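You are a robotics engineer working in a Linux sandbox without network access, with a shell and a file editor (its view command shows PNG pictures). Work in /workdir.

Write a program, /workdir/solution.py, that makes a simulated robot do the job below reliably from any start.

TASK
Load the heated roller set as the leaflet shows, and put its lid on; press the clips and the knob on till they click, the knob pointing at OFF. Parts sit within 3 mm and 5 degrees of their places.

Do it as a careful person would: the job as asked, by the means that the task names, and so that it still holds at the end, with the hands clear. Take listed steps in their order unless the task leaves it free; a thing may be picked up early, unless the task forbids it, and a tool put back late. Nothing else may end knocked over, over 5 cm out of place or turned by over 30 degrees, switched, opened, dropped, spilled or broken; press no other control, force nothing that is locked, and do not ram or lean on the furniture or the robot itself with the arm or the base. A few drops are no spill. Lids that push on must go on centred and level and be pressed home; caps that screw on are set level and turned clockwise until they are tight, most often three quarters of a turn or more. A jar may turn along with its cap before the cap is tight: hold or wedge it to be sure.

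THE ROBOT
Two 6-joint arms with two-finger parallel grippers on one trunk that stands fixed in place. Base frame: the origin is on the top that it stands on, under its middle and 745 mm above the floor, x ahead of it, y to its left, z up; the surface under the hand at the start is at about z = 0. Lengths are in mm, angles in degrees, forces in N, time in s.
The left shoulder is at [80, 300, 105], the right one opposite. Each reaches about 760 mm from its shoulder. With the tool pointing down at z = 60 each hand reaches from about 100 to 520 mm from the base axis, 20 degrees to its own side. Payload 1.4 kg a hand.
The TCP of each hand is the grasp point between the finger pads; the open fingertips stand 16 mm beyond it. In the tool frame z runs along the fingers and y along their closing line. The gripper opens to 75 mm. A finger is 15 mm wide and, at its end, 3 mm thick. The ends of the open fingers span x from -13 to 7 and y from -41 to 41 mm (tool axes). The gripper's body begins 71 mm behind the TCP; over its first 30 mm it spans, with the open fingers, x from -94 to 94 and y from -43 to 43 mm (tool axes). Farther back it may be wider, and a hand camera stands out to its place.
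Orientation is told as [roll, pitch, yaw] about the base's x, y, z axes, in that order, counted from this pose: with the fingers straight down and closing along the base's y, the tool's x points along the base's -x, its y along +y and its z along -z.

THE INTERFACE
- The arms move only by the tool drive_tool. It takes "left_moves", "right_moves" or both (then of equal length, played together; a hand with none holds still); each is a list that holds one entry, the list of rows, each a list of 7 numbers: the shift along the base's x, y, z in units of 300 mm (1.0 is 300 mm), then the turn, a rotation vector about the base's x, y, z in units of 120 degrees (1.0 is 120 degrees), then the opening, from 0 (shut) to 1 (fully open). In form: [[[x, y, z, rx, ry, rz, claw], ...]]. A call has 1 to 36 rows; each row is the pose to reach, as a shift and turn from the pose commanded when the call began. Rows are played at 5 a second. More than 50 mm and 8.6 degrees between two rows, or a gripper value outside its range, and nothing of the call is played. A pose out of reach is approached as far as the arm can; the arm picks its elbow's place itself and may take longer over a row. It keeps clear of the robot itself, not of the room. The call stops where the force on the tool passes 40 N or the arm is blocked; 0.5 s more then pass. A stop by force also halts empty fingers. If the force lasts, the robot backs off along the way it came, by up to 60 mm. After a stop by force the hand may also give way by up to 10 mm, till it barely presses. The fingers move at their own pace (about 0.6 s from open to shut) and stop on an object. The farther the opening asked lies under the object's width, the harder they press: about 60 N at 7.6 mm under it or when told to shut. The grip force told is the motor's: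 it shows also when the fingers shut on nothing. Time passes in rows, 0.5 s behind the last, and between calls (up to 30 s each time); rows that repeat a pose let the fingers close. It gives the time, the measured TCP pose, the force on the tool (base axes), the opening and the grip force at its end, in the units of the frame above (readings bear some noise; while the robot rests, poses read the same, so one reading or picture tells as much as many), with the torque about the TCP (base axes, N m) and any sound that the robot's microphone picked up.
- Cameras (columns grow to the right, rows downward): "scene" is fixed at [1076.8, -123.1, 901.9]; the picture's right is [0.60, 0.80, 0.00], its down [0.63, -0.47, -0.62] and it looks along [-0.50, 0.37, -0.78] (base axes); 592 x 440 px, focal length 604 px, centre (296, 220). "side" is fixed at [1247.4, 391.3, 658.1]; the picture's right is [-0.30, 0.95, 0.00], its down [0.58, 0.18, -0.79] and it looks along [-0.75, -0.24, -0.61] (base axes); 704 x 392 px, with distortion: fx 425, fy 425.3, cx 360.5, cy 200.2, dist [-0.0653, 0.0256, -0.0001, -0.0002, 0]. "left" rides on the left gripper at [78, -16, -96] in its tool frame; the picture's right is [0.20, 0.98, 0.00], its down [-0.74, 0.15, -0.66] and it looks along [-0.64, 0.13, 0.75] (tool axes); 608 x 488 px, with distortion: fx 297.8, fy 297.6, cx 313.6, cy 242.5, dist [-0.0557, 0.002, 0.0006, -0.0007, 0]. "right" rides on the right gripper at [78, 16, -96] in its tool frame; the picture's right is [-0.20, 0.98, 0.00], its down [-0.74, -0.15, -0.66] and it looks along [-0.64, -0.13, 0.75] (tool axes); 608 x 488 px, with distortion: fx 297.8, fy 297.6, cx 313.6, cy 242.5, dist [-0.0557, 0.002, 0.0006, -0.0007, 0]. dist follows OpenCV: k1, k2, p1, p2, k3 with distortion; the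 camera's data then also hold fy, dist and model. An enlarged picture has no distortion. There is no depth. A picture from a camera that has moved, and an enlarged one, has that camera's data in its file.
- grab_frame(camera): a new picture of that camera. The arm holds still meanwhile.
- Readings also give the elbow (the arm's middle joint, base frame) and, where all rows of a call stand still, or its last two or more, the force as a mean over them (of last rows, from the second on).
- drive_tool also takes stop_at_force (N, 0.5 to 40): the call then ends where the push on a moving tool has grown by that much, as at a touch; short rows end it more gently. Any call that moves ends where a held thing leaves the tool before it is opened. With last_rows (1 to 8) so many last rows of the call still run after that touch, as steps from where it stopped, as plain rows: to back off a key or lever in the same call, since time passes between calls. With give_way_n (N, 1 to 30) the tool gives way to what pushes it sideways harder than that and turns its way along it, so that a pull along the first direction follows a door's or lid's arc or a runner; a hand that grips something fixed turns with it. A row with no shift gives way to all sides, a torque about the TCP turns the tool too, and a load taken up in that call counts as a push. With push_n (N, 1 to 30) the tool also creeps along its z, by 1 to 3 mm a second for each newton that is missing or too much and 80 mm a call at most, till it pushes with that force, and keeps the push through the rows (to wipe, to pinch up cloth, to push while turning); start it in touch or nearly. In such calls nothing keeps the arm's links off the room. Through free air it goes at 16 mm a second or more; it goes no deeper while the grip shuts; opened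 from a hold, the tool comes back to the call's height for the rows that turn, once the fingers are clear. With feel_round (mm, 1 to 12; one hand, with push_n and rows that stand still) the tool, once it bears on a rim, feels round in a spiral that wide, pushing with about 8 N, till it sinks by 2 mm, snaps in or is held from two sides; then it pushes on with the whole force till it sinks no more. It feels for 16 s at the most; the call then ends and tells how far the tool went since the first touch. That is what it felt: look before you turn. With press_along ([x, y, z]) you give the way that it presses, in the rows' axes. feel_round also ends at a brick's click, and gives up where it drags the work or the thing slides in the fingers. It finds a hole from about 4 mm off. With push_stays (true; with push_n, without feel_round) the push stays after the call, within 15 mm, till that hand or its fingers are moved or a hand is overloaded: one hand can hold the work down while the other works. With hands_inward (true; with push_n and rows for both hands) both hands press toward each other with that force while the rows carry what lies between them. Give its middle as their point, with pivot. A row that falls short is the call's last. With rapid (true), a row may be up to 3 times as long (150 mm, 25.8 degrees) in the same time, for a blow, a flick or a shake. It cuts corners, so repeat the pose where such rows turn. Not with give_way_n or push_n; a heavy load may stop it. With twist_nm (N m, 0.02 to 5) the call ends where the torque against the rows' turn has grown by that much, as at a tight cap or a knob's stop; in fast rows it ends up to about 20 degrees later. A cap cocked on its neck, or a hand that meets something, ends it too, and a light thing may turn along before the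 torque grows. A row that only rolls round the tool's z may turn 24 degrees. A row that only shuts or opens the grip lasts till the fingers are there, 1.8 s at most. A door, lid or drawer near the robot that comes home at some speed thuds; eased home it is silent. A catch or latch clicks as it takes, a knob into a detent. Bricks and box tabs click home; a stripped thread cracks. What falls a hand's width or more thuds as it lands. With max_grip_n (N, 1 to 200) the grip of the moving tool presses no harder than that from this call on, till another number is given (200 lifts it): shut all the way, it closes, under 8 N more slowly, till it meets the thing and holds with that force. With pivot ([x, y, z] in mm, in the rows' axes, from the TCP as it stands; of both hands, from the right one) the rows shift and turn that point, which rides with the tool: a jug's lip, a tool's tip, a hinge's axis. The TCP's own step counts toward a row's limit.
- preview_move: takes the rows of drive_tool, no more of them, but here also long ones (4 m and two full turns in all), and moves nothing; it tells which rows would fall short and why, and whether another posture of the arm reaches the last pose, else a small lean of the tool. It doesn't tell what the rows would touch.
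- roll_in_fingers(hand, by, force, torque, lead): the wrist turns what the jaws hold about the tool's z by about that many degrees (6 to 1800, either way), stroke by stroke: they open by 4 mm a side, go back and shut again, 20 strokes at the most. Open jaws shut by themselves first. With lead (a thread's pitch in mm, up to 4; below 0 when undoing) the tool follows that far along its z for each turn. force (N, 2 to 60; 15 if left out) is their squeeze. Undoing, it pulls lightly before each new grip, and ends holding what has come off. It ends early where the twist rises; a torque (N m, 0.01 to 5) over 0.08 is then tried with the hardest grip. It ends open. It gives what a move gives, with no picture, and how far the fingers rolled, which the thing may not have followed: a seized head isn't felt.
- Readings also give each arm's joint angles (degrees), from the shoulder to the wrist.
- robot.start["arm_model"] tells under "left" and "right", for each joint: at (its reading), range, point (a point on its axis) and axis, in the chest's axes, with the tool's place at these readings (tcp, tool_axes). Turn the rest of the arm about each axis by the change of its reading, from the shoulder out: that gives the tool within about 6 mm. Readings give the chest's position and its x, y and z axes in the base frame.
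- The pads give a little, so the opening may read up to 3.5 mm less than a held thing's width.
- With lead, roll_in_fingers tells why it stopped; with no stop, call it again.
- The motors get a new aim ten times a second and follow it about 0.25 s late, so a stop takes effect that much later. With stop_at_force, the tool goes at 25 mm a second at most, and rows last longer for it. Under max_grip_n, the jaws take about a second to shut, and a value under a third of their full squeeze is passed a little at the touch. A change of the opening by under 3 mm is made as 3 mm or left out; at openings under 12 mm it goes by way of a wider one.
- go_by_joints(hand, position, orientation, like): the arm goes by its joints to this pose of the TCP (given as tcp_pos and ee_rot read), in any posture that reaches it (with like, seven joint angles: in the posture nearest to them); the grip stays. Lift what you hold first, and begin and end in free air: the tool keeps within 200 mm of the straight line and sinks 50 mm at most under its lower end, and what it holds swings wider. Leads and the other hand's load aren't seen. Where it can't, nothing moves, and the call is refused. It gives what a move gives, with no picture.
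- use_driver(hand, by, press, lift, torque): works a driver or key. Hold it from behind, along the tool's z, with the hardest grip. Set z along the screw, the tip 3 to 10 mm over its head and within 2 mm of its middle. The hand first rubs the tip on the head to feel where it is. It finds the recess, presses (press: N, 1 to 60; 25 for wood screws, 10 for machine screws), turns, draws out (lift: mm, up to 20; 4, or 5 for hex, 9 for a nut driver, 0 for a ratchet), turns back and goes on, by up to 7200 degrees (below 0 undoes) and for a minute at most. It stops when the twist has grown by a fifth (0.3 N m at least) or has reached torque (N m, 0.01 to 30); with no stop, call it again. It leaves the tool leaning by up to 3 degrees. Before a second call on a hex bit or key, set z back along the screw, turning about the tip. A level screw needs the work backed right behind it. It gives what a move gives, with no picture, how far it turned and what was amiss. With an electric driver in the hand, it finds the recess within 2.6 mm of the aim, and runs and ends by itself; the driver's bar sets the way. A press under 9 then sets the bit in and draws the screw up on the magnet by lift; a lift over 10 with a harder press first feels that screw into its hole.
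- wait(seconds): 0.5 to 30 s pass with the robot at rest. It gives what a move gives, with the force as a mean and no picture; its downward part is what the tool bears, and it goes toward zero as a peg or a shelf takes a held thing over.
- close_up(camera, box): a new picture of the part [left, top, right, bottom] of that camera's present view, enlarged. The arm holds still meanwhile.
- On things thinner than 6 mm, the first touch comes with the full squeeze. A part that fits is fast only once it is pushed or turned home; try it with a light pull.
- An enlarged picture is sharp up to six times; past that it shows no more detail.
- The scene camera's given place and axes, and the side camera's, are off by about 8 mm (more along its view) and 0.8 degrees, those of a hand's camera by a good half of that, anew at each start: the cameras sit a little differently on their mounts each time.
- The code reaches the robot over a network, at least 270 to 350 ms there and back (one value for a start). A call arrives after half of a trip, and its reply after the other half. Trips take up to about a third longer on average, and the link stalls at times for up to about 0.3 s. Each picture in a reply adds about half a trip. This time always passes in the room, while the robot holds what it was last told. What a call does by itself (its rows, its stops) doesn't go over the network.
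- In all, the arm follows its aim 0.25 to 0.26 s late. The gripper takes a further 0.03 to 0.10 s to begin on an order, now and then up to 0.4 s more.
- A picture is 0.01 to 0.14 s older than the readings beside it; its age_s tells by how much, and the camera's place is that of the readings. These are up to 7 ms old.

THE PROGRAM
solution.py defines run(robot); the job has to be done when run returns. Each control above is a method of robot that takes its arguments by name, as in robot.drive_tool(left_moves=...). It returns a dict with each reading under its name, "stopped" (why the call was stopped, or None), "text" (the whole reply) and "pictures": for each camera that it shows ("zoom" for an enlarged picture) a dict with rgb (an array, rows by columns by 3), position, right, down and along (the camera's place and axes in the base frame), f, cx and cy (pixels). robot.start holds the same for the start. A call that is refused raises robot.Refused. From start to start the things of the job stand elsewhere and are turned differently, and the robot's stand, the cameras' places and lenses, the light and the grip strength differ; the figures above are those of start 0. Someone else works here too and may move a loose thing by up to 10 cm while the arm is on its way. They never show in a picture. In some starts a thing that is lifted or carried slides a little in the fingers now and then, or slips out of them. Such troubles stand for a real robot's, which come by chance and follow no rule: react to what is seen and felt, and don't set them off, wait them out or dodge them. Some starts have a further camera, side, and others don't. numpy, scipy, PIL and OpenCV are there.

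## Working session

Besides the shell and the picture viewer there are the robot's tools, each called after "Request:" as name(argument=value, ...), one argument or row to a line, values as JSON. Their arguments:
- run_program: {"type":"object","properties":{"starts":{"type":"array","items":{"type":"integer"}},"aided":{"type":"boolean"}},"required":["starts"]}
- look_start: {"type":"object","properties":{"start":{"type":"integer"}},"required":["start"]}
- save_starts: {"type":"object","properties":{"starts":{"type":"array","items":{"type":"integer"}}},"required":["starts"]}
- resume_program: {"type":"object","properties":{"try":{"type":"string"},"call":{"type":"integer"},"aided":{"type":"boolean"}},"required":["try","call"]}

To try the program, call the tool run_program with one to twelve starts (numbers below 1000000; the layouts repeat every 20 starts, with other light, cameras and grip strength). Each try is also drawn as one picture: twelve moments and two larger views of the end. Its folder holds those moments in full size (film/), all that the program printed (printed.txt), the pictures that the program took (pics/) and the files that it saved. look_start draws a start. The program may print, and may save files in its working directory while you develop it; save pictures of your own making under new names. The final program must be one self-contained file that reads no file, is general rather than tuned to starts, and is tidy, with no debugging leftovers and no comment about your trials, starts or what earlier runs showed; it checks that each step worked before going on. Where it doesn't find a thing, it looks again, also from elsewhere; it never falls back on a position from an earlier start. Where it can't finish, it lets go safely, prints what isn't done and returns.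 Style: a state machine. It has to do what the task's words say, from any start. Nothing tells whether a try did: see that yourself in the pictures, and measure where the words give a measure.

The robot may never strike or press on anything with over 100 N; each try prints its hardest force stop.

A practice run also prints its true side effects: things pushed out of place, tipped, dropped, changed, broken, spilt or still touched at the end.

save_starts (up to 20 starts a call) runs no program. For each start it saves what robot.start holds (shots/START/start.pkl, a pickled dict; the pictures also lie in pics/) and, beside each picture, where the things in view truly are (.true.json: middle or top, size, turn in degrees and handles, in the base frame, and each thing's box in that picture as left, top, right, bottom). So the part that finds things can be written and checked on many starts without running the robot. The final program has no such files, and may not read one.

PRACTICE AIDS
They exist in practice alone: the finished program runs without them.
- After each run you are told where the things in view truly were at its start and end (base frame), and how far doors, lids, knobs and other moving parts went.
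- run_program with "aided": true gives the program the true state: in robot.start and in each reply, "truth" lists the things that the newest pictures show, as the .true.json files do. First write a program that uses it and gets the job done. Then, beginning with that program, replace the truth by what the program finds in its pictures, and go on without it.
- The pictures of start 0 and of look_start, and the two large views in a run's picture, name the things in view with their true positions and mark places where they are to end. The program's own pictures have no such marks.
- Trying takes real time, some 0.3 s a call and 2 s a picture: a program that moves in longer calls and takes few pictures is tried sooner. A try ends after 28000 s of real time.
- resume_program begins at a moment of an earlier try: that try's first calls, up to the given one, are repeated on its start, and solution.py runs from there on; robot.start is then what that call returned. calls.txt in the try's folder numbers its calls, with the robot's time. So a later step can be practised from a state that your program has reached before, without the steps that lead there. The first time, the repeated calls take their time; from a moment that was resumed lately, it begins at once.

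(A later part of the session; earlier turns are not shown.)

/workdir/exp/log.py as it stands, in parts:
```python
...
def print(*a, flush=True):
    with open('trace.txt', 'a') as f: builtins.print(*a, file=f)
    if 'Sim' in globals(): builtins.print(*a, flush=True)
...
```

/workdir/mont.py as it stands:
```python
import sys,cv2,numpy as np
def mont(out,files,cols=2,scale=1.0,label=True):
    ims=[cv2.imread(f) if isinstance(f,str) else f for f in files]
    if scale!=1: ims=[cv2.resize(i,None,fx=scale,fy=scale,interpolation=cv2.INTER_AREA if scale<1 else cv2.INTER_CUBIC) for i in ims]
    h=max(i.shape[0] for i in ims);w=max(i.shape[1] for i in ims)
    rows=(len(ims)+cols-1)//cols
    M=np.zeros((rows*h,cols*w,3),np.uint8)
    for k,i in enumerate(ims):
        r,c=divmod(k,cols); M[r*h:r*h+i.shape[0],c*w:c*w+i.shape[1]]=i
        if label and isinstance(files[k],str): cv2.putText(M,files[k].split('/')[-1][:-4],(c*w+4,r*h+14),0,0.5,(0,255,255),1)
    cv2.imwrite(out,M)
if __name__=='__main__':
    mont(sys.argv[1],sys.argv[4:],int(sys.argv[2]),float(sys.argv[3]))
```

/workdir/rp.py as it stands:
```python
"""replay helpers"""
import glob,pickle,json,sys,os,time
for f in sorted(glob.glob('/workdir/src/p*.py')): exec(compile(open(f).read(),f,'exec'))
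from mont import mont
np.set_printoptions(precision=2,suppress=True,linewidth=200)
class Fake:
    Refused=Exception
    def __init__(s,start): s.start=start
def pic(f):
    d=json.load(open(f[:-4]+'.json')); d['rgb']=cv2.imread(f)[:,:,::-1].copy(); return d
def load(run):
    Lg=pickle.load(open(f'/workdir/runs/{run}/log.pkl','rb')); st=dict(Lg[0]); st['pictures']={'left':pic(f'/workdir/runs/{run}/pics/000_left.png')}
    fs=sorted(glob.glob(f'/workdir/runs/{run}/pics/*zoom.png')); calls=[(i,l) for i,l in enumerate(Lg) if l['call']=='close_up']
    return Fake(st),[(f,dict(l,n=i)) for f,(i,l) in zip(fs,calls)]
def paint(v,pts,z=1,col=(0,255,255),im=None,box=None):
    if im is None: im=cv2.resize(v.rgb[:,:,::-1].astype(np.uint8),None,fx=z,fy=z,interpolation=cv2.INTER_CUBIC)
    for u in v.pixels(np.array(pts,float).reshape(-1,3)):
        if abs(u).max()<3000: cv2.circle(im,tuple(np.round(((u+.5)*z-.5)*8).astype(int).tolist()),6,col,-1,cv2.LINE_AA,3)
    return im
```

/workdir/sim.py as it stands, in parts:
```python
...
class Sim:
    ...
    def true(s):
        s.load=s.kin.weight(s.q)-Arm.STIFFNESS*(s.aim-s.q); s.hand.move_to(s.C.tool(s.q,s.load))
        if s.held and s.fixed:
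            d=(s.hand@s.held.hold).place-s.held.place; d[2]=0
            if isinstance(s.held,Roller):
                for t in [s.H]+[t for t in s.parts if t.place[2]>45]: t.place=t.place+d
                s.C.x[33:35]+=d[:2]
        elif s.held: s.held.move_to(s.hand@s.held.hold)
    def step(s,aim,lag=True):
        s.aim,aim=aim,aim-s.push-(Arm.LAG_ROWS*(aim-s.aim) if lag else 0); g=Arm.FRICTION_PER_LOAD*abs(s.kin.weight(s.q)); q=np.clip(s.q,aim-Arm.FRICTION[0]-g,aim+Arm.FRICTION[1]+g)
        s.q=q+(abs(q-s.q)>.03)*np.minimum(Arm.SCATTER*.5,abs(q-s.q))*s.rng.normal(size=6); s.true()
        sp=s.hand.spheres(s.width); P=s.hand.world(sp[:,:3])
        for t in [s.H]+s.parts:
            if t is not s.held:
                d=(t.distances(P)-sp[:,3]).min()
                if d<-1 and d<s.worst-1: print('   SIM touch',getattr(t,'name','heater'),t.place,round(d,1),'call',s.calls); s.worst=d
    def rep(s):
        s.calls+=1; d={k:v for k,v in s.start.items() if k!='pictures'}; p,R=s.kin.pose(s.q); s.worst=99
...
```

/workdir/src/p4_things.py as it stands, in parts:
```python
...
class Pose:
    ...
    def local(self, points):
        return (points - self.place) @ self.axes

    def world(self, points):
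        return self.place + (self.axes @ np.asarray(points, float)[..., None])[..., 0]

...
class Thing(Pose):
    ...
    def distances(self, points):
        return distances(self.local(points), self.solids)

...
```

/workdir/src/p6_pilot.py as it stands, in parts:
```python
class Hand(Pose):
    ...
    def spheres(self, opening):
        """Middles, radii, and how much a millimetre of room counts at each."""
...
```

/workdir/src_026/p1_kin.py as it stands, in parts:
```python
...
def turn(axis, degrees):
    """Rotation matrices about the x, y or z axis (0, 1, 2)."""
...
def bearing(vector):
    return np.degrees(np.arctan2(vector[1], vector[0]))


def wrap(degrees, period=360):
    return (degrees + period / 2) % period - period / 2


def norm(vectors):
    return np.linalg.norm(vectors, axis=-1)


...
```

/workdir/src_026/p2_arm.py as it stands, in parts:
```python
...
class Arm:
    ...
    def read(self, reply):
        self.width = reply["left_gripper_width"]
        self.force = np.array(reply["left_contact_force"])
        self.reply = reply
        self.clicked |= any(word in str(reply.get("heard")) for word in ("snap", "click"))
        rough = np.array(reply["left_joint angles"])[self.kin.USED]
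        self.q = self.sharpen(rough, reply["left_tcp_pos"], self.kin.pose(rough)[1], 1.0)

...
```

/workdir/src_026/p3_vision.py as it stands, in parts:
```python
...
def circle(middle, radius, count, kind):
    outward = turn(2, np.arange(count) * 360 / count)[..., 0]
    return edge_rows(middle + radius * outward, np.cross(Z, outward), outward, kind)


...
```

```bash
cd /workdir && cat src/p3_vision.py src/p5_calibration.py; cat exp/e20.py | head -120
```

```text
PURPLE, PINK, TEAL, BRIGHT, DARK, TINT, ANY = range(7)
HUES = (268, 338, 176)


def tint(rgb):
    """How much green is missing: what the clear lid does to whatever is seen through it."""
    return 3 * (rgb[..., 0] + rgb[..., 2] - 2 * rgb[..., 1]) / (rgb.sum(-1) + 30)


class View:
    """An undistorted picture of the hand camera, with the arm's state when it was taken."""

    def __init__(self, picture, q, load, width):
        self.rgb = picture["rgb"].astype(np.float32)
        self.focal = picture["f"]
        self.centre = np.array([picture["cx"], picture["cy"]]) - 0.5
        self.size = np.array(self.rgb.shape[1::-1])
        self.q, self.load, self.width = q, load, width
        self.place = self.axes = self.tool = self.free = None

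    def pixels(self, points):
        local = (points - self.place) @ self.axes
        return local[..., :2] / np.maximum(local[..., 2:], 1) * self.focal + self.centre

    def rays(self, pixels):
        flat = (pixels - self.centre) / self.focal
        return np.concatenate([flat, np.ones_like(flat[..., :1])], -1) @ self.axes.T

    @staticmethod
    def sample(image, pixels):
        if not pixels.size:
            return np.zeros(pixels.shape[:-1] + image.shape[2:])
        grid = pixels.astype(np.float32).reshape(len(pixels), -1, 2)
        values = cv2.remap(image, grid[..., 0], grid[..., 1], cv2.INTER_LINEAR)
        return values.reshape(pixels.shape[:-1] + image.shape[2:])

    def shows(self, points):
        """Which points lie in the picture and clear of the gripper."""
        return self.sample(self.free, self.pixels(points)[:, None])[:, 0] > 0.99

    def mask(self, outlines):
        """Marks the picture as free but for its margin and some convex bodies."""
        self.free = np.zeros(self.rgb.shape[:2], np.float32)
        self.free[5:-5, 5:-5] = 1
        for corners in outlines:
            hull = cv2.convexHull(np.int32(self.pixels(corners)))
            cv2.fillConvexPoly(self.free, hull, 0)
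            cv2.polylines(self.free, [hull], True, 0, int(3 + self.focal / 60))

    @cached_property
    def colours(self):
        """How much each pixel looks purple, pink and teal, from 0 to 1."""
        rgb = cv2.GaussianBlur(self.rgb, (0, 0), 1.2)
        coarse = rgb[::6, ::6].reshape(-1, 3)
        grey = (coarse.min(1) > 0.72 * coarse.max(1)) & (abs(coarse.mean(1) - 150) < 95)
        cast = np.median(coarse[grey] / coarse[grey].mean(1)[:, None], 0) if grey.any() else 1
        hue, chroma, value = cv2.split(cv2.cvtColor(np.float32(rgb / cast), cv2.COLOR_RGB2HSV))
        vivid = np.clip((chroma * value / (value + 12) - 0.14) / 0.14, 0, 1)
        return np.dstack([vivid * np.clip((32 - abs(wrap(hue - middle))) / 12, 0, 1)
                          for middle in HUES])

    @cached_property
    def traits(self):
        """One picture for each kind of edge, higher on the edge's inner side."""
        light = 2 * np.log(cv2.GaussianBlur(self.rgb.max(2), (0, 0), 0.8) + 10)
        return [*cv2.split(self.colours), light, -light - 3 * self.colours.max(2),
                2.5 * tint(cv2.GaussianBlur(self.rgb, (0, 0), 1.2))]

    def normals(self, edges):
        """The edges' outward normals in the picture."""
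        at = self.pixels(edges[:, :3])
        along, outward = (self.pixels(edges[:, :3] + 0.1 * edges[:, k:k + 3]) - at for k in (3, 6))
        normal = along[:, ::-1] * [-1, 1] / (norm(along)[:, None] + 1e-12)
        return normal * np.where((normal * outward).sum(1) < 0, -1, 1)[:, None]

    def votes(self, edges, shifts, gap):
        """How well the edges show when moved by each shift, judged a gap to either side."""
        edges = edges[edges[:, 9] != ANY]
        at = self.pixels(edges[:, :3] + shifts[:, None])
        depth = max((edges[:, :3].mean(0) - self.place) @ self.axes[:, 2], 40)
        across = self.normals(edges) * max(1.5, gap * self.focal / depth)
        drop = np.zeros(at.shape[:2])
        for kind in np.unique(edges[:, 9]).astype(int):
            these = edges[:, 9] == kind
            drop[:, these] = (self.sample(self.traits[kind], at[:, these] - across[these])
                              - self.sample(self.traits[kind], at[:, these] + across[these]))
        return (np.clip(drop, -0.5, 1) * self.sample(self.free, at)).mean(1)

    def measure(self, edges, reach):
        """Looks for each edge across its predicted place.

        Gives the edges' normals in the picture, where each was found, and whether it was.
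        """
        at, normal = self.pixels(edges[:, :3]), self.normals(edges)
        along = normal[:, ::-1] * [-1, 1]
        far = int(np.ceil(reach))
        steps = np.arange(-far - 3, far + 4)
        line = at[:, None] + steps[:, None] * normal[:, None]
        profile = sum(self.sample(self.rgb, line + k * along[:, None]) for k in (-1, 0, 1)) / 3
        red, green, blue = np.moveaxis(profile, -1, 0)
        total = red + green + blue + 30
        light = 0.7 * np.log(total)
        traits = np.stack([3 * (blue - green) / total, 2 * (red - green) / total,
                           2.4 * (green - red) / total, light, -light, tint(profile)], -1)
        drops = traits[:, 2:-4] - traits[:, 4:-2]
        drops = np.dstack([drops, norm(drops[..., :4])])
        each = np.arange(len(edges))
        drops = drops[each, :, edges[:, 9].astype(int)]
        share = abs(steps[3:-3]) / (reach + 0.5)
        best = (drops * (1 - 0.5 * share ** 2) * (share < 1)).argmax(1)
        window = profile[each[:, None], best[:, None] + np.arange(7)]
        inner, outer = window[:, :2].mean(1), window[:, 5:].mean(1)
        contrast = (inner - outer)[:, None]
        mix = ((window - outer[:, None]) * contrast).sum(-1) / ((contrast ** 2).sum(-1) + 1e-6)
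        offset = best - far + np.clip(np.clip(mix[:, 1:6], -0.2, 1.2).sum(1) - 2.5, -1.5, 1.5)
        return normal, at + offset[:, None] * normal, drops[each, best] > 0.06


class Sighting:
    """Where a view shows some edges of a thing, looked for within a reach of pixels."""

    def __init__(self, view, thing, edges, reach, slack=0.15):
        normals, found, strong = view.measure(edges, reach)
        self.view, self.thing, self.reach, self.sought = view, thing, reach, len(edges)
        self.points = thing.local(edges[strong, :3])
        self.normals, self.found = normals[strong], found[strong]
        self.slack = np.broadcast_to(slack, len(edges))[strong]

    def misses(self, pivot):
        """How many pixels each edge is off now, and how that changes as the thing shifts,
        and turns about a pivot. Also the edges' robust weights; many count as fewer.
        """
        view, points = self.view, self.thing.world(self.points)
        local = (points - view.place) @ view.axes
        slope = np.c_[self.normals, -(self.normals * local[:, :2]).sum(1) / local[:, 2]]
        gradient = (slope * view.focal / local[:, 2:]) @ view.axes.T
        miss = ((view.pixels(points) - self.found) * self.normals).sum(1)
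        noise = np.hypot(max(0.4, self.reach / 5), self.slack * norm(gradient))
        weights = 1 / (noise ** 2 + miss ** 2) / max(1, len(miss) / 80)
        return miss, np.c_[gradient, np.radians(np.cross(points - pivot, gradient))], weights


def edge_rows(points, along, outward, kind):
    """Edge samples, one a row: point, direction, outward normal, kind of contrast."""
    return np.c_[points, points * 0 + along, points * 0 + outward, np.full(len(points), kind)]


def circle(middle, radius, count, kind):
    outward = turn(2, np.arange(count) * 360 / count)[..., 0]
    return edge_rows(middle + radius * outward, np.cross(Z, outward), outward, kind)


def segment(start, end, outward, count, kind):
    start, end = np.array(start, float), np.array(end, float)
    points = np.linspace(start, end, 2 * count + 1)[1::2]
    return edge_rows(points, (end - start) / norm(end - start), outward, kind)


def rim(middle, radius, count, kind, eye, facing):
    """The part of a cylinder's top (facing 1) or bottom (-1) rim that outlines it."""
    edges = circle(middle, radius, count, kind)
    side_seen = ((eye - edges[:, :3]) * edges[:, 6:9]).sum(1) > 0
    edges[:, 8] = facing
    return edges[side_seen != ((eye[2] - middle[2]) * facing > 0)]


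def outline(corners, spacing, kind, eye):
    """The outline of a convex body, given by points on it, as seen from the eye."""
    sight = np.clip(eye, corners.min(0), corners.max(0)) - eye + 1e-6
    local = (corners - eye) @ np.linalg.svd(sight[None])[2].T
    flat = local[:, 1:] / np.maximum(abs(local[:, :1]), 1)
    loop = corners[cv2.convexHull(np.float32(flat), returnPoints=False)[:, 0]]
    sides = np.roll(loop, -1, axis=0) - loop
    lengths = norm(sides)
    ends = np.cumsum(lengths)
    marks = np.arange(spacing / 2, ends[-1], spacing)
    index = np.searchsorted(ends, marks)
    along = sides[index] / lengths[index, None]
    points = loop[index] + along * (marks - (ends - lengths)[index])[:, None]
    outward = np.cross(points - eye, along)
    outward *= (np.sign(((points - corners.mean(0)) * outward).sum(1)) / norm(outward))[:, None]
    return edge_rows(points, along, outward, kind)


def rounded(core, levels):
    """Points on a body whose level sections are a rectangle, grown by a radius at each height."""
    ways = turn(2, np.arange(7.5, 360, 15))[..., 0]
    return np.vstack([np.sign(ways) * [*core, 0] + radius * ways + z * Z for z, radius in levels])


def prism(profile, half, spacing, kind, eye):
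    """Where an anticlockwise profile in x and z, drawn out along y, turns away from the eye."""
    corners = np.insert(np.array(profile, float), 1, 0, axis=1)
    sides = np.roll(corners, -1, axis=0) - corners
    normals = np.cross(Y, sides) / norm(sides)[:, None]
    seen = ((eye - corners) * normals).sum(1) > 0
    edges = []
    for i, (corner, side, normal) in enumerate(zip(corners, sides, normals)):
        if seen[i] != seen[i - 1]:
            edges.append(segment(corner - half * Y, corner + half * Y, normal + normals[i - 1],
                                 int(2 * half / spacing), kind))
        for end in (-1, 1):
            if norm(side) > spacing and seen[i] != (eye[1] * end > half):
                start = corner + end * half * Y
                edges.append(segment(start, start + side, normal + end * Y,
                                     int(norm(side) / spacing), kind))
    return np.vstack(edges)


def flanks(foot, radius, height, count, kind, eye):
    """The two outlines of an upright cylinder, as seen from the eye."""
    sight = (eye - foot)[:2]
    half = np.degrees(np.arccos(min(1, radius / (norm(sight) + 1e-9))))
    sides = turn(2, bearing(sight) + np.array([half, -half]))[..., 0]
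    return np.vstack([segment(foot + radius * side, foot + radius * side + height * Z,
                              side, count, kind) for side in sides])


def box(x, y, z):
    """A solid from its spans: middle, half sizes, and whether it is round."""
    spans = np.array([x, y, z], float)
    return np.r_[spans.mean(1), np.ptp(spans, axis=1) / 2, 0]


def cylinder(x, y, radius, z):
    return np.array([x, y, np.mean(z), radius, radius, np.ptp(z) / 2, 1])


def distances(points, solids):
    """Signed distance from points to the nearest of some solids."""
    offset = abs(points[..., None, :] - solids[:, :3])
    is_round = solids[:, 6] > 0
    offset[..., is_round, 0] = norm(offset[..., is_round, :2])
    offset[..., is_round, 1] = -1e3
    offset -= solids[:, 3:6]
    return (norm(np.maximum(offset, 0)) + np.minimum(offset.max(-1), 0)).min(-1)


def shaded(points, eye, solids, grow):
    """Which points have one of the solids, grown by some mm, between them and the eye."""
    half = np.maximum(solids[:, 3:6] + grow, 0.05)
    start, way = points[:, None] - solids[:, :3], (eye - points)[:, None] + 1e-9
    faces = np.stack([(-half - start) / way, (half - start) / way])
    a, b = (way[..., :2] ** 2).sum(-1), (start * way)[..., :2].sum(-1)
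    root = np.sqrt(np.maximum(b * b - a * ((start[..., :2] ** 2).sum(-1) - half[:, 0] ** 2), 0))
    is_round = solids[:, 6] > 0
    enter = np.maximum(faces.min(0).max(-1), np.where(is_round, (-b - root) / a, 0))
    leave = np.minimum(faces.max(0).min(-1), np.where(is_round, (root - b) / a, 1))
    return (np.minimum(leave, 1) > np.maximum(enter, 0)).any(1)


class Calibration:
    """A Kalman filter for how the true hand, its camera and the heater lie to the readings.

    Each joint is off by a constant, bends under its load and has play. The camera sits
    askew on its mount, the stand sags, and a small rest of error drifts as the arm travels.
    """

    OFFSET, FLEX, PLAY, MOUNT, DRIFT = (slice(k, k + 6) for k in range(0, 30, 6))
    STAND, HEATER = slice(30, 33), slice(33, 36)
    PLAY_TORQUE = np.repeat([0.5, 0.2], 3)
    DRIFT_SIZE = np.repeat([0.45, 0.07], 3)

    def __init__(self, kin, start, heater):
        self.kin, self.heater = kin, heater
        model, picture = start["arm_model"]["left"], start["pictures"]["left"]
        tool_axes = np.array(model["tool_axes"])
        self.mount_place = tool_axes @ (picture["position"] - np.array(start["left_tcp_pos"]))
        self.mount_axes = tool_axes @ self.camera_axes(picture)
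        self.x = np.r_[np.zeros(6), 0.025, 0.04, 0.025, 0.23, 0.33, 0.15,
                       0.17, 0.03, 0, 0.1, 0.2, 0.14, np.zeros(12), 0.1, -0.7, -3, 0, 0, 0]
        self.cov = np.diag(np.r_[0.1, 0.6, 0.8, 2.8, 2.8, 2.8, 0.03, 0.02, 0.02, 0.05, 0.08, 0.05,
                                 np.full(6, 0.05), 3, 3, 3, 0.4, 0.4, 0.4, self.DRIFT_SIZE,
                                 0.3, 0.4, 7, 50, 50, 5] ** 2)
        along_view = np.r_[9 * self.mount_axes[:, 2], 0, 0, 0]
        self.cov[self.MOUNT, self.MOUNT] += np.outer(along_view, along_view)
        self.last_q = None

    @staticmethod
    def camera_axes(picture):
        return np.array([picture["right"], picture["down"], picture["along"]], float).T

    def reported_tool(self, picture):
        """The tool pose that the robot read when it took a picture."""
        axes = self.camera_axes(picture) @ self.mount_axes.T
        return np.array(picture["position"]) - axes @ self.mount_place, axes

    def joint_error(self, load):
        return (self.x[self.OFFSET] + self.x[self.FLEX] * load
                + self.x[self.PLAY] * np.tanh(load / self.PLAY_TORQUE))

    def stand(self):
        """The turn and shift from the arm's own frame to the world."""
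        lean_x, lean_y, height = self.x[self.STAND]
        axes = spin([lean_x, lean_y, 0])
        return axes, self.kin.base - axes @ self.kin.base + height * Z

    def tool(self, q, load=None):
        """The true tool pose at joint readings; without a load the arm is taken as at ease."""
        load = self.kin.weight(q) if load is None else load
        place, axes = self.kin.pose(q + self.joint_error(load))
        lean, shift = self.stand()
        drift = self.x[self.DRIFT]
        return Pose(place @ lean.T + shift + drift[:3], spin(drift[3:]) @ lean @ axes)

    def solve(self, pose):
        """The joint readings for true tool poses, and by how much each is out of reach."""
        lean, shift = self.stand()
        drift = self.x[self.DRIFT]
        true, short = self.kin.solve((pose.place - shift - drift[:3]) @ lean,
                                     (spin(drift[3:]) @ lean).T @ pose.axes, margin=4)
        q = true - self.joint_error(self.kin.weight(true))
        kept = np.clip(q, *(self.kin.limits + [2, -2]).T)
        return kept, short + abs(q - kept).max(-1)

    def camera(self, tool):
        mount = self.x[self.MOUNT]
        return tool @ Pose(self.mount_place + mount[:3], spin(mount[3:]) @ self.mount_axes)

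    def place_view(self, view):
        view.tool = self.tool(view.q, view.load)
        camera = self.camera(view.tool)
        view.place, view.axes = camera.place, camera.axes
        x, y, heading = self.x[self.HEATER]
        self.heater.place, self.heater.axes = np.array([x, y, 0]), turn(2, heading)

    def travel(self, q):
        """Lets the drift fade and renew itself with the way gone since the last picture."""
        if self.last_q is not None:
            keep = np.ones(len(self.x))
            keep[self.DRIFT] = np.exp(-0.1 - norm(q - self.last_q) / 15)
            self.x, self.cov = self.x * keep, self.cov * np.outer(keep, keep)
            self.cov[self.DRIFT, self.DRIFT] += np.diag((1 - keep[self.DRIFT] ** 2)
                                                        * self.DRIFT_SIZE ** 2)
        self.doubt_heater(0.1)
        self.last_q = q

    def doubt_heater(self, mm):
        self.cov[self.HEATER, self.HEATER] += np.diag([1, 1, 0.1]) * mm ** 2

    def motion(self, view):
        """How the state moves the camera against the heater: its shift, then its turn."""
        def about(axis, point):
            return np.r_[np.radians(np.cross(axis, view.place - point)), axis]

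        joints = self.kin.jacobian(view.q + self.joint_error(view.load), view.place)
        rest = [*np.eye(6)[:3], *(about(axis, view.tool.place) for axis in (X, Y, Z)),
                about(X, self.kin.base), about(Y, self.kin.base), np.eye(6)[2],
                *-np.eye(6)[:2], -about(Z, self.heater.place)]
        return np.hstack([joints, joints * view.load,
                          joints * np.tanh(view.load / self.PLAY_TORQUE),
                          np.kron(np.eye(2), view.tool.axes), np.transpose(rest)])

    def update(self, view, things, start=None, widest=12):
        """Fits the state to the heater's edges; tells whether they fit."""
        before, doubt = self.x.copy(), np.linalg.inv(self.cov)
        self.x = before.copy() if start is None else start.copy()
        self.place_view(view)
        cov, fitting = self.cov, 0
        for limit in (widest, 6, 3, 2):
            edges, slack = landmarks(self.heater, view, things)
            used = (edges[:, 9] != ANY) | (limit < 4)
            sighting = Sighting(view, self.heater, edges[used], limit, slack[used])
            if sighting.sought < 20 or len(sighting.points) < 15:
                break
            for _ in range(3):
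                miss, twists, weights = sighting.misses(view.place)
                rows = -twists @ self.motion(view)
                cov = np.linalg.inv(doubt + rows.T * weights @ rows)
                self.x = before + cov @ rows.T * weights @ (rows @ (self.x - before) - miss)
                self.place_view(view)
            close = abs(miss) < 1 + 1.3 * sighting.slack * norm(twists[:, :3])
            fitting = close.sum() / sighting.sought * (limit == 2)
        change = self.x - before
        view.report = (len(edges), round(fitting, 2), round(change @ doubt @ change, 1))
        veiled = any(isinstance(thing, Lid) and thing.place[2] > 2 * MAT for thing in things)
        if fitting < (0.35 if veiled else 0.5) or change @ doubt @ change > 25:
            self.x = before
            self.place_view(view)
            return False
        self.cov = cov
        return True


def landmarks(heater, view, things):
    """The edges in sight of the heater and its rollers, and how many mm each may be off."""
    rollers = [thing for thing in things if isinstance(thing, Roller) and thing.carrier is heater]
    for roller in rollers:
        roller.move_to(heater @ roller.hold)
    edges = heater.seen_edges(view, things)
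    own = len(edges)
    for roller in rollers:
        if norm(roller.middle - view.place) < roller.RANGE:
            more = roller.world_edges(view)[::2]
            edges = np.vstack([edges, more[roller.stands_out(more, view, things)]])
    return edges, np.where(np.arange(len(edges)) < own, 0.15, 0.5)


def find_heater(view, filled):
    """The heater's rough pose (x, y, heading), and how well it fits.

    It goes by the colours of the rings, and of the rollers' tops on the posts that are filled.
    """
    cell, margin, best = 4.0, 45, (-np.inf, None)
    span = np.arange(-90, 91) * cell
    middle = view.place + 200 * view.axes[:, 2] * [1, 1, 0]
    grid = np.dstack(np.meshgrid(middle[0] + span, middle[1] + span, indexing="ij"))
    blobs = []
    for level in (Heater.DECK, Heater.DECK + Roller.HEIGHT):
        pixels = view.pixels(np.insert(grid, 2, level, axis=2))
        seen = view.sample(view.colours * view.free[..., None], pixels)
        blobs.append(np.pad(cv2.blur(seen, (7, 7)) - cv2.blur(seen, (15, 15)),
                            [(margin, margin), (margin, margin), (0, 0)]))
    middle_post = Heater.POSTS.mean((0, 1))
    for scale, heading in product((0.88, 1, 1.14), range(-180, 180, 5)):
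        offsets = (Heater.POSTS - middle_post) @ turn(2, heading).T * scale / cell
        score = sum(blobs[full][i:i + len(span), j:j + len(span), size] for size in range(3)
                    for (i, j, _), full in zip(margin + np.round(offsets[size]).astype(int),
                                               filled[size])) / 12
        if score.max() > best[0]:
            spot = grid.reshape(-1, 2)[score.argmax()] - (turn(2, heading) @ middle_post)[:2]
            best = (score.max(), np.r_[spot, heading])
    return best


def align_colours(calibration, view, things):
    """A state near the present one at which the colours lie inside the landmarks' edges."""
    edges = landmarks(calibration.heater, view, things)[0]
    edges = edges[edges[:, 9] <= TEAL]
    if len(edges) < 30:
        return None
    edges = edges[::1 + len(edges) // 150]
    levers = np.vstack([edges[:, :3] + step * edges[:, 6:9] for step in (-4, 4)]) - view.place
    sizes, signs = np.tile(edges[:, 9].astype(int), 2), np.repeat([1, -0.7], len(edges))
    motion = calibration.motion(view)
    spread = motion @ calibration.cov @ motion.T
    root = np.linalg.cholesky(spread)
    colours = cv2.GaussianBlur(view.colours * view.free[..., None], (0, 0), 2)
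    random, mean, cov = np.random.default_rng(0), np.zeros(6), np.eye(6)
    for count in (900, 500, 300, 200, 200, 200, 200, 200):
        draws = random.multivariate_normal(mean, cov, count)
        twists = (draws @ root.T)[:, None]
        moved = levers - twists[..., :3] - np.cross(np.radians(twists[..., 3:]), levers)
        values = view.sample(colours, view.pixels(view.place + moved))
        values = values[:, np.arange(len(sizes)), sizes]
        kept = draws[np.argsort(0.5 * (draws ** 2).sum(1) - values @ signs)[:20]]
        mean, cov = kept.mean(0), 1.3 * np.cov(kept.T) + 0.001 * np.eye(6)
    return calibration.x + calibration.cov @ motion.T @ np.linalg.solve(spread, root @ mean)


def say(*a): builtins.print(*a); print(*a) if 'Sim' not in globals() else None
def e20(ld):
    P, arm, hand = ld.pilot, ld.arm, ld.hand; R = P.robot; lid = Lid(); P.things.append(lid)
    for i in range(4):
        c = Clip(); c.move_to(ld.heater @ Pose([-60 + 60 * i, 145, MAT])); P.things.append(c)
    def where(note):
        if 'Sim' in globals(): lid.move_to(ld.heater @ Pose([275, 40, MAT], turn(2, 90))); return
        T = R.grab_frame(camera='scene')['truth']; h = [t for t in T if 'heater' in t['name']][0]; l = [t for t in T if 'lid' in t['name']][0]
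        p = ld.heater.place + np.array(l['centre']) - h['centre']; lid.move_to(Pose([*p[:2], MAT], turn(2, wrap(l['yaw'] - 90, 180) + 90)))
        say(note, '#%d' % (len(R.log) - 1), l['centre'], l['yaw'], l['tilt'], 'heater', h['centre'][:2])
    def spot(x, y, z): return lid.world([y, -x, z - MAT])
    def show(note, tip): say('   ', note, 'tip in lid', lid.local(hand.world(tip))[[1, 0, 2]] * [-1, 1, 1] + [0, 0, MAT], 'F', arm.force, 'lag', arm.aim - arm.q, 'w', arm.width)
    def at(point, axes, tip): return Pose(point - axes @ tip, axes)
    def tried(name, f):
        try: f()
        except Interrupted as e: say(name, 'interrupted', e)
        try:
            arm.payload = 0; P.grip(max(arm.opening, arm.width + 8) if arm.width > 5 else 0); P.rise(110)
        except Interrupted as e: say(name, 'interrupted after', e)
        where(name)
    def drag(N, w, lean, roll, way):
        tip = np.array([0 if w else 5, np.sign(roll) * w / 2, 16]); arm.opening = w
        pose = at(spot(-66, 82, 81), hand_axes(-2, lean, roll), tip); q, short = P.calibration.solve(pose); say('   q', q, short, P.room(q[None], w))
        P.go(pose + 20 * Z); P.settle(pose + 12 * Z, tip, 2, 2); P.slide(pose, 5); P.drive([arm.q], -N * Z); show('pressed', tip)
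        start = hand + 0; way = np.array(way); push = -N * Z + .8 * N * way
        for k in (1, 2):
            P.slide(start + 9 * k * way, 3, push); show('dragged', tip)
        P.drive([arm.q])
    def side(way):
        tip = np.array([5, 0, 16]); arm.opening = 0
        pose = at(spot(-45, 107, 68), hand_axes(-14, 70, -90), tip); q, short = P.calibration.solve(pose + 12 * Y); say('   q', q, short, P.room(q[None], 0))
        P.go(pose + 14 * Y + 40 * Z); P.slide(pose + 12 * Y); P.settle(pose + 10 * Y, tip, 2, 2); P.slide(pose + -2 * Y, 3); show('touch', tip); where('  side touch')
        start = hand + 0
        for k in (1, 2):
            P.slide(start + 12 * k * np.array(way), 3); show('pushed', tip); where('  side %d' % k)
        P.slide(hand + 12 * Y)
    def pinch():
        arm.opening = 40; tip = np.array([0, 0, 16]); axes = hand_axes(-3, 50, -90)
        pose = at(spot(-81 + 8, 80, 81 - 8), axes, tip); q, short = P.calibration.solve(pose); say('   q', q, short, P.room(q[None], 40))
        P.go(pose + -25 * axes[:, 2]); P.slide(pose, 5); P.settle(pose, tip, 2, 2); show('before', tip)
        arm.opening = 0; arm.read(R.drive_tool(left_moves=[[[0] * 7] * 6], max_grip_n=8)); P.sync(); show('shut', tip); where('  shut')
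        P.slide(hand + -15 * X, 3); show('pulled', tip); arm.read(R.drive_tool(left_moves=[[[0] * 6 + [.6]]], max_grip_n=200)); arm.opening = 45
    where('start')
    tried('pad drag 4', lambda: drag(4, 44, 60, -90, [-.62, .78, 0]))
    tried('pad drag 9', lambda: drag(9, 44, 60, -90, [-.62, .78, 0]))
    tried('tip drag 9', lambda: drag(9, 0, 62, 40, [-.62, .78, 0]))
    tried('pinch', pinch)
    tried('side', lambda: side([-.87, -.5, 0]))
    # control of the stretched arm in free air
    P.travel(np.array([0, 52, 45, 0, 90, 0.])); base = np.array([0, 68, 23, 0, 90, 0.])
    def z(): return round(arm.reply['left_tcp_pos'][2], 1)
    def raw(rows): arm.send(np.array(rows)); return '%.1f(%.1f)' % (z(), arm.q[2])
    kz = lambda q: arm.kin.pose(q)[0][2]
    P.drive(arm.paced(np.array([arm.q, base]), 10)); say('base z %.1f' % kz(base), 'same', [raw([arm.aim] * 2) for _ in range(4)], 'wait', [R.wait(seconds=1)['left_joint angles'][3] for _ in range(3)])
    def step(a, b, n, keep):
        way = np.sign(b - a); off = arm.offsets(b, way, 0 * Z); rows = list(np.linspace(a, b, n + 1) + off) + [b + off] * 2 + ([] if keep else [b + arm.offsets(b, 0 * way, 0 * Z)])
        arm.send(np.array(rows)); return '%.0f(%.0f)' % (z() - kz(b), arm.q[2])
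    for name, d, n in (('J2 4', -4 * SHOULDER, 6), ('wrist 3', -3 * WRIST, 3), ('radial', np.array([0, -9, 18, -9, 0, 0]), 6)):
        for keep in (0, 1):
            out = []
            for _ in range(4): a = step(base, base + d, n, keep); out.append(a + '>' + step(base + d, base, n, keep))
            say(name, 'keep' * keep, *out)
def run(robot):
    try:
        robot = Logged(robot); traced(robot, Loader); ld = Loader(robot); ld.find_heater(); ld.calibrate(); e20(ld)
    except Exception: builtins.print(traceback.format_exc()[-900:])
    finally: robot.save()
```

```bash
cd /workdir && python3 - <<'E'
s=open('sim.py').read()
s=s.replace("""        sp=s.hand.spheres(s.width); P=s.hand.world(sp[:,:3])
""","""        if isinstance(s.held,Roller):
            lid=s.parts[-1]; r=s.held; pts=r.world(np.vstack([circle(z*Z,r.radius,36,0)[:,:3] for z in np.arange(0,62,1.)]))
            moved=0*Z; now=r.place.copy(); way=(now-getattr(s,'last',now))*[1,1,0]; s.last=now
            for _ in range(60):
                l=lid.local(pts); d=distances(l,lid.solids[1:]); k=d.argmin()
                if d[k]>-.1: break
                n=-(lid.axes@(l[k]*[1,1,0])); n/=norm(n); w=way/(norm(way)+1e-9)
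                ang=np.clip(wrap(bearing(w)-bearing(n)),-22,22); step=.4*turn(2,ang)@n; lid.place=lid.place+step; moved=moved+step
            if norm(moved): print('   SIM pushed lid',moved,'to',s.H.local(lid.place),'at roller z %.1f'%r.local(pts[k])[2])
            d=distances(lid.local(pts),lid.solids[:1]).min()
            if d<0: print('   SIM touch roller on lid top',round(d,1))
        sp=s.hand.spheres(s.width); P=s.hand.world(sp[:,:3])
""")
open('sim.py','w').write(s)
E
sed -i "s/\$(grep '^stretch'.*)\"; tail/\"; grep -E '^(hook|pinch|swept)' \/tmp\/m_\$s.txt | cut -c1-170; tail/" mocks.sh; cat mocks.sh; SKIP=11 ./mocks.sh 11 14 0 9
```

```text
#!/bin/sh
# mocks.sh starts... : runs the mock, two at a time; output in /tmp/m_N.txt
for s in "$@"; do echo $s; done | xargs -P 2 -I{} sh -c 'OMP_NUM_THREADS=1 OPENBLAS_NUM_THREADS=1 DRY=/tmp/dry{} timeout 500 python3 sim.py {} exp/log.py $PATCH > /tmp/m_{}.txt 2>&1'
for s in "$@"; do echo "== $s set_downs $(grep -c '] set_down' /tmp/m_$s.txt) touches $(grep -c 'SIM touch' /tmp/m_$s.txt) "; grep -E '^(hook|pinch|swept)' /tmp/m_$s.txt | cut -c1-170; tail -2 /tmp/m_$s.txt | cut -c1-250; done
== 11 set_downs 1 touches 6 
pinch 779.8406996198757 [274.5  39.9   9.4] 66 0 11 [10.  70.6 22.  20.7 90.2  1.2] -15.50284515382495 140.12915873845225
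hook [-28.8  88.5   0. ] 12 0 16 [  16.7   71.2   44.9  -18.6   91.2 -107.8] -38.64233288083565
pinch 780.0383659521603 [274.5  39.9   9.2] 66 0 11 [10.  70.7 21.9 20.7 90.3  1.2] -15.698782991490283 140.35222647514706
hook: the small roller is not between the fingers as it should be
hook: the small roller is not between the fingers as it should be
hook: the small roller is not between the fingers as it should be
hook: the small roller is not between the fingers as it should be
t 452.4000000000007 troubles ['no small roller was found', 'the small roller is not between the fingers ', 'the small roller is not between the fingers ', 'the small roller is not between the fingers ', 'the small roller is not between the fingers ',
sim time 452 pics 88 calls 263 cpu 37
== 14 set_downs 1 touches 6 
pinch 773.4113886187397 [274.5  39.9   9.4] 66 0 11 [ 8.6 71.1 23.5 25.7 90.4 -2.1] -14.27306185342087 137.84586529431326
hook [-32.1  87.5   0. ] 6 0 16 [ 17.1  75.6  42.6 -21.1  98.1 -93.2] -47.67094133323924
pinch 773.2011840121452 [274.5  39.8   9.1] 70 -25 11 [  3.1  72.5  23.4  23.2  61.9 -13.5] -13.59839613171495 137.21359156011235
hook: the small roller is not between the fingers as it should be
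hook: the small roller is not between the fingers as it should be
hook: the small roller is not between the fingers as it should be
hook: the small roller is not between the fingers as it should be
t 458.6000000000008 troubles ['no small roller was found', 'the small roller is not between the fingers ', 'the small roller is not between the fingers ', 'the small roller is not between the fingers ', 'the small roller is not between the fingers ',
sim time 459 pics 88 calls 267 cpu 40
== 0 set_downs 1 touches 6 
pinch 778.3792847918519 [274.6  39.8   9.3] 70 -25 11 [  4.4  72.6  22.5  16.8  62.5 -11.9] -8.09329814299997 132.32549399318535
hook [-33.7  87.    0. ] 12 0 16 [ 17.1  75.9  44.3 -35.   93.6 -81.8] -41.06005665882519
pinch 777.6294522733969 [274.5  39.8   9.2] 70 -25 11 [  4.5  72.7  22.4  16.9  62.5 -11.9] -8.078655800686704 132.39331938160325
hook: the small roller is not between the fingers as it should be
hook: the small roller is not between the fingers as it should be
hook: the small roller is not between the fingers as it should be
hook: the small roller is not between the fingers as it should be
t 422.9500000000006 troubles ['the small roller is not between the fingers ', 'the small roller is not between the fingers ', 'the small roller is not between the fingers ', 'the small roller is not between the fingers ', 'the small roller is not bet
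sim time 423 pics 81 calls 249 cpu 37
== 9 set_downs 13 touches 27 
pinch 772.4203260737648 [274.7  40.    9.2] 70 -25 11 [ 4.6 71.9 23.5 16.4 58.9 -9.5] -12.380721625066982 135.90317684007331
hook [-30.6  88.    0. ] 12 24 11 [ 16.7  72.8  25.6   5.3  88.7 -60. ] 2.15939811861859
hooked [-0.   0.2  0.4]
swept [-0.2  0.5 -1.2]
pinch 741.9492251417263 [252.9 119.9   9.3] 78 -10 11 [ 1.6 67.2 37.6 -3.5 75.1 -0.8] 12.219764998402155 1.6504582735575317
pinch 741.2462058073892 [252.7 120.1   9.3] 78 -10 11 [ 1.6 67.1 37.9 -3.5 75.2 -0.9] 12.229022180319859 1.4990970010153353
pinch 742.0635159836405 [253.5 120.1   9. ] 78 -10 11 [ 1.6 67.5 37.1 -3.2 75.2 -0.8] 11.917716576549196 2.100653908360246
pinched [-0.1 -0.   2.7]
t 448.6500000000006 troubles ['there is no room to set the lid down', 'there is no room to set the lid down', 'there is no room to set the lid down', 'there is no room to set the lid down', 'there is no room to set the lid down', 'there is no room to
sim time 449 pics 66 calls 242 cpu 29
```

```bash
cd /workdir && grep -v "look #" /tmp/m_0.txt | cut -c1-170 | head -70; echo ......; grep -v "look #" /tmp/m_9.txt | cut -c1-170 | sed -n '1,25p'; grep -v "look #" /tmp/m_9.txt | cut -c1-170 | grep -A25 pinched; cat st.py rp.py
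```

```text
[0 0s] find_heater
[4 7s] calibrate
[18 33s] search
      lid error before look (heater frame) [-1.   0.2  0.4]
[26 48s] choose
[26 48s] approach
      lid error before look (heater frame) [-1.3  0.2  0.4]
[28 52s] choose
[28 52s] approach
      lid error before look (heater frame) [-1.4  0.2  0.4]
      lid error before look (heater frame) [-1.4  0.2  0.4]
[33 60s] grasp
   SIM grasp small roller [-337.  140.    9.] side 0.3 lean 25 heading -67
[35 64s] carry
[35 64s] hook
      lid error before look (heater frame) [-1.4  0.2  0.4]
    fit small roller [626.1 183.8 152. ] 1.00 0.68 moved [-0.1  0.  -0.1]
    fit small roller [626.  183.8 152. ] 1.00 0.68 moved [-0.2  0.  -0. ]
pinch 778.3792847918519 [274.6  39.8   9.3] 70 -25 11 [  4.4  72.6  22.5  16.8  62.5 -11.9] -8.09329814299997 132.32549399318535
hook [-33.7  87.    0. ] 12 0 16 [ 17.1  75.9  44.3 -35.   93.6 -81.8] -41.06005665882519
[37 68s] carry
      lid error before look (heater frame) [-0.4 -0.1  0.3]
    fit small roller [494.6 177.7 120.2] 1.00 0.48 moved [ 0.1 -0.1 -0.2]
    fit small roller [494.7 177.7 120.2] 1.00 0.48 moved [ 0.2 -0.2 -0.2]
[39 71s] align
      lid error before look (heater frame) [-0.4 -0.1  0.3]
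    fit small roller [511.4 171.8 105.2] 1.00 0.48 moved [-0.1  0.   0.1]
    fit small roller [511.4 171.8 105.2] 1.00 0.48 moved [-0.2  0.1  0.2]
[42 76s] insert
inserted [-1.5 -0.1 15. ] 16.0
[44 81s] release
   SIM released small roller off [-1.1 -0.  14.7] tilt 0.8 yaw 46.9 t 81
[46 84s] verify
      lid error before look (heater frame) [-0.4 -0.2  0.3]
    fit small roller [511.  172.5  52.1] 0.96 0.67 moved [-0.9  0.1  0.9]
seated small roller 0.96 0.67 [-0.9  0.1  0.9] [-0.1 -0.1  0. ]
[47 84s] choose
[47 84s] approach
      lid error before look (heater frame) [-0.1 -0.2  0.3]
      lid error before look (heater frame) [-0.1 -0.2  0.3]
[51 91s] grasp
   SIM grasp clip [-60. 145.   9.] side 0.3 lean 16 heading -5
[53 95s] carry
      lid error before look (heater frame) [ 0.1 -0.1  0.3]
    fit clip [428.1  47.5  96.1] 1.00 0.53 moved [ 0.7 -0.1 -0.5]
    fit clip [428.1  47.5  96.1] 1.00 0.53 moved [ 0.7 -0.  -0.5]
[56 99s] align
      lid error before look (heater frame) [ 0.  -0.2  0.3]
    fit clip [435.9  47.   81.2] 1.00 0.53 moved [ 0.  0. -0.]
    fit clip [435.9  47.   81.2] 1.00 0.53 moved [ 0.  0. -0.]
[60 105s] insert
inserted [0.4 0.1 6.8] 8.0
[62 109s] release
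   SIM released clip off [0.7 0.1 6.6] tilt 0.2 yaw 0.1 t 109
   SIM touch clip [435.3  47.   51.2] -1.7 call 63
[64 112s] press
      lid error before look (heater frame) [-0.  -0.5  0.3]
    fit clip [435.4  47.   51.8] 1.00 0.95 moved [-0.6  0.1  0.6]
seated clip 1.0 0.95 [-0.6  0.1  0.6] [ 0.1 -0.2  0. ]
   SIM grasp clip [-118.   -72.    51.2] side 0.0 lean 13 heading 1
pushed 12 [0.1 0.5 0. ] [-0.4  0.3 -0.3] False
SOUND 73 snap
pushed 22 [0.1 0.5 0. ] [-0.4  0.3 -0.3] True
[74 128s] release
   SIM released clip off [ 0. -0.  0.] tilt 0.0 yaw 0.0 t 128
[76 131s] verify
      lid error before look (heater frame) [-0.  -0.7  0.3]
    fit clip [434.9  46.9  52.4] 1.00 1.15 moved [-1.2 -0.   1.2]
seated clip 1.0 1.15 [-1.2  0.   1.2] [ 0.1 -0.5 -0.1]
[77 131s] choose
......
[0 0s] find_heater
[4 7s] calibrate
[18 32s] search
      lid error before look (heater frame) [-0.9  0.2  0.3]
      lid error before look (heater frame) [-1.3  0.4  0.3]
[28 52s] choose
[28 52s] approach
      lid error before look (heater frame) [-1.5  0.5  0.3]
      lid error before look (heater frame) [-1.5  0.5  0.3]
[32 59s] grasp
   SIM grasp small roller [-337.  140.    9.] side 0.9 lean 24 heading -69
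[34 63s] carry
[34 63s] hook
      lid error before look (heater frame) [-1.5  0.5  0.3]
    fit small roller [619.2 182.6 153.6] 1.00 0.66 moved [-0.2 -0.3  0.2]
    fit small roller [619.  182.6 153.7] 1.00 0.66 moved [-0.4 -0.2  0.3]
pinch 772.4203260737648 [274.7  40.    9.2] 70 -25 11 [ 4.6 71.9 23.5 16.4 58.9 -9.5] -12.380721625066982 135.90317684007331
hook [-30.6  88.    0. ] 12 24 11 [ 16.7  72.8  25.6   5.3  88.7 -60. ] 2.15939811861859
hooked [-0.   0.2  0.4]
   SIM touch roller on lid top -5.7
   SIM touch medium roller [660.  126.   51.2] -1.4 call 38
   SIM touch roller on lid top -2.0
   SIM pushed lid [-1.1  5.5  0. ] to [273.8  45.5   9. ] at roller z 9.0
   SIM pushed lid [-2.   5.2  0. ] to [271.8  50.7   9. ] at roller z 8.0
   SIM pushed lid [-1.6  5.3  0. ] to [270.1  56.    9. ] at roller z 11.0
pinched [-0.1 -0.   2.7]
[199 352s] grasp
   SIM grasp lid [253.7 120.1   9. ] side 0.6 lean 77 heading -14
[201 356s] carry
[201 356s] set_down
set_down: there is no room to set the lid down
[201 356s] recover
[202 359s] carry
[202 359s] set_down
set_down: there is no room to set the lid down
[202 359s] recover
[203 361s] carry
[203 361s] set_down
set_down: there is no room to set the lid down
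[203 361s] recover
[204 363s] carry
[204 363s] set_down
set_down: there is no room to set the lid down
[204 363s] recover
[205 365s] carry
[205 365s] set_down
set_down: there is no room to set the lid down
[205 365s] recover
[206 366s] carry
[206 366s] set_down
set_down: there is no room to set the lid down
"""load a pickled Loader: st(path, state, k=-1)"""
from rv import *
exec(open('/workdir/exp/log.py').read().split("QUIET =")[0])
def states(d): return pickle.load(open(d+'/states.pkl','rb'))
def st(d,state,k=-1):
    S=states(d); key=[x for x in S if x[1]==state][k]; R=Logged(Fake(pickle.load(open('/workdir/shots/15/start.pkl','rb')))); return thaw(S[key],R)
del print
"""replay helpers"""
import glob,pickle,json,sys,os,time
for f in sorted(glob.glob('/workdir/src/p*.py')): exec(compile(open(f).read(),f,'exec'))
from mont import mont
np.set_printoptions(precision=2,suppress=True,linewidth=200)
class Fake:
    Refused=Exception
    def __init__(s,start): s.start=start
def pic(f):
    d=json.load(open(f[:-4]+'.json')); d['rgb']=cv2.imread(f)[:,:,::-1].copy(); return d
def load(run):
    Lg=pickle.load(open(f'/workdir/runs/{run}/log.pkl','rb')); st=dict(Lg[0]); st['pictures']={'left':pic(f'/workdir/runs/{run}/pics/000_left.png')}
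    fs=sorted(glob.glob(f'/workdir/runs/{run}/pics/*zoom.png')); calls=[(i,l) for i,l in enumerate(Lg) if l['call']=='close_up']
    return Fake(st),[(f,dict(l,n=i)) for f,(i,l) in zip(fs,calls)]
def paint(v,pts,z=1,col=(0,255,255),im=None,box=None):
    if im is None: im=cv2.resize(v.rgb[:,:,::-1].astype(np.uint8),None,fx=z,fy=z,interpolation=cv2.INTER_CUBIC)
    for u in v.pixels(np.array(pts,float).reshape(-1,3)):
        if abs(u).max()<3000: cv2.circle(im,tuple(np.round(((u+.5)*z-.5)*8).astype(int).tolist()),6,col,-1,cv2.LINE_AA,3)
    return im
```

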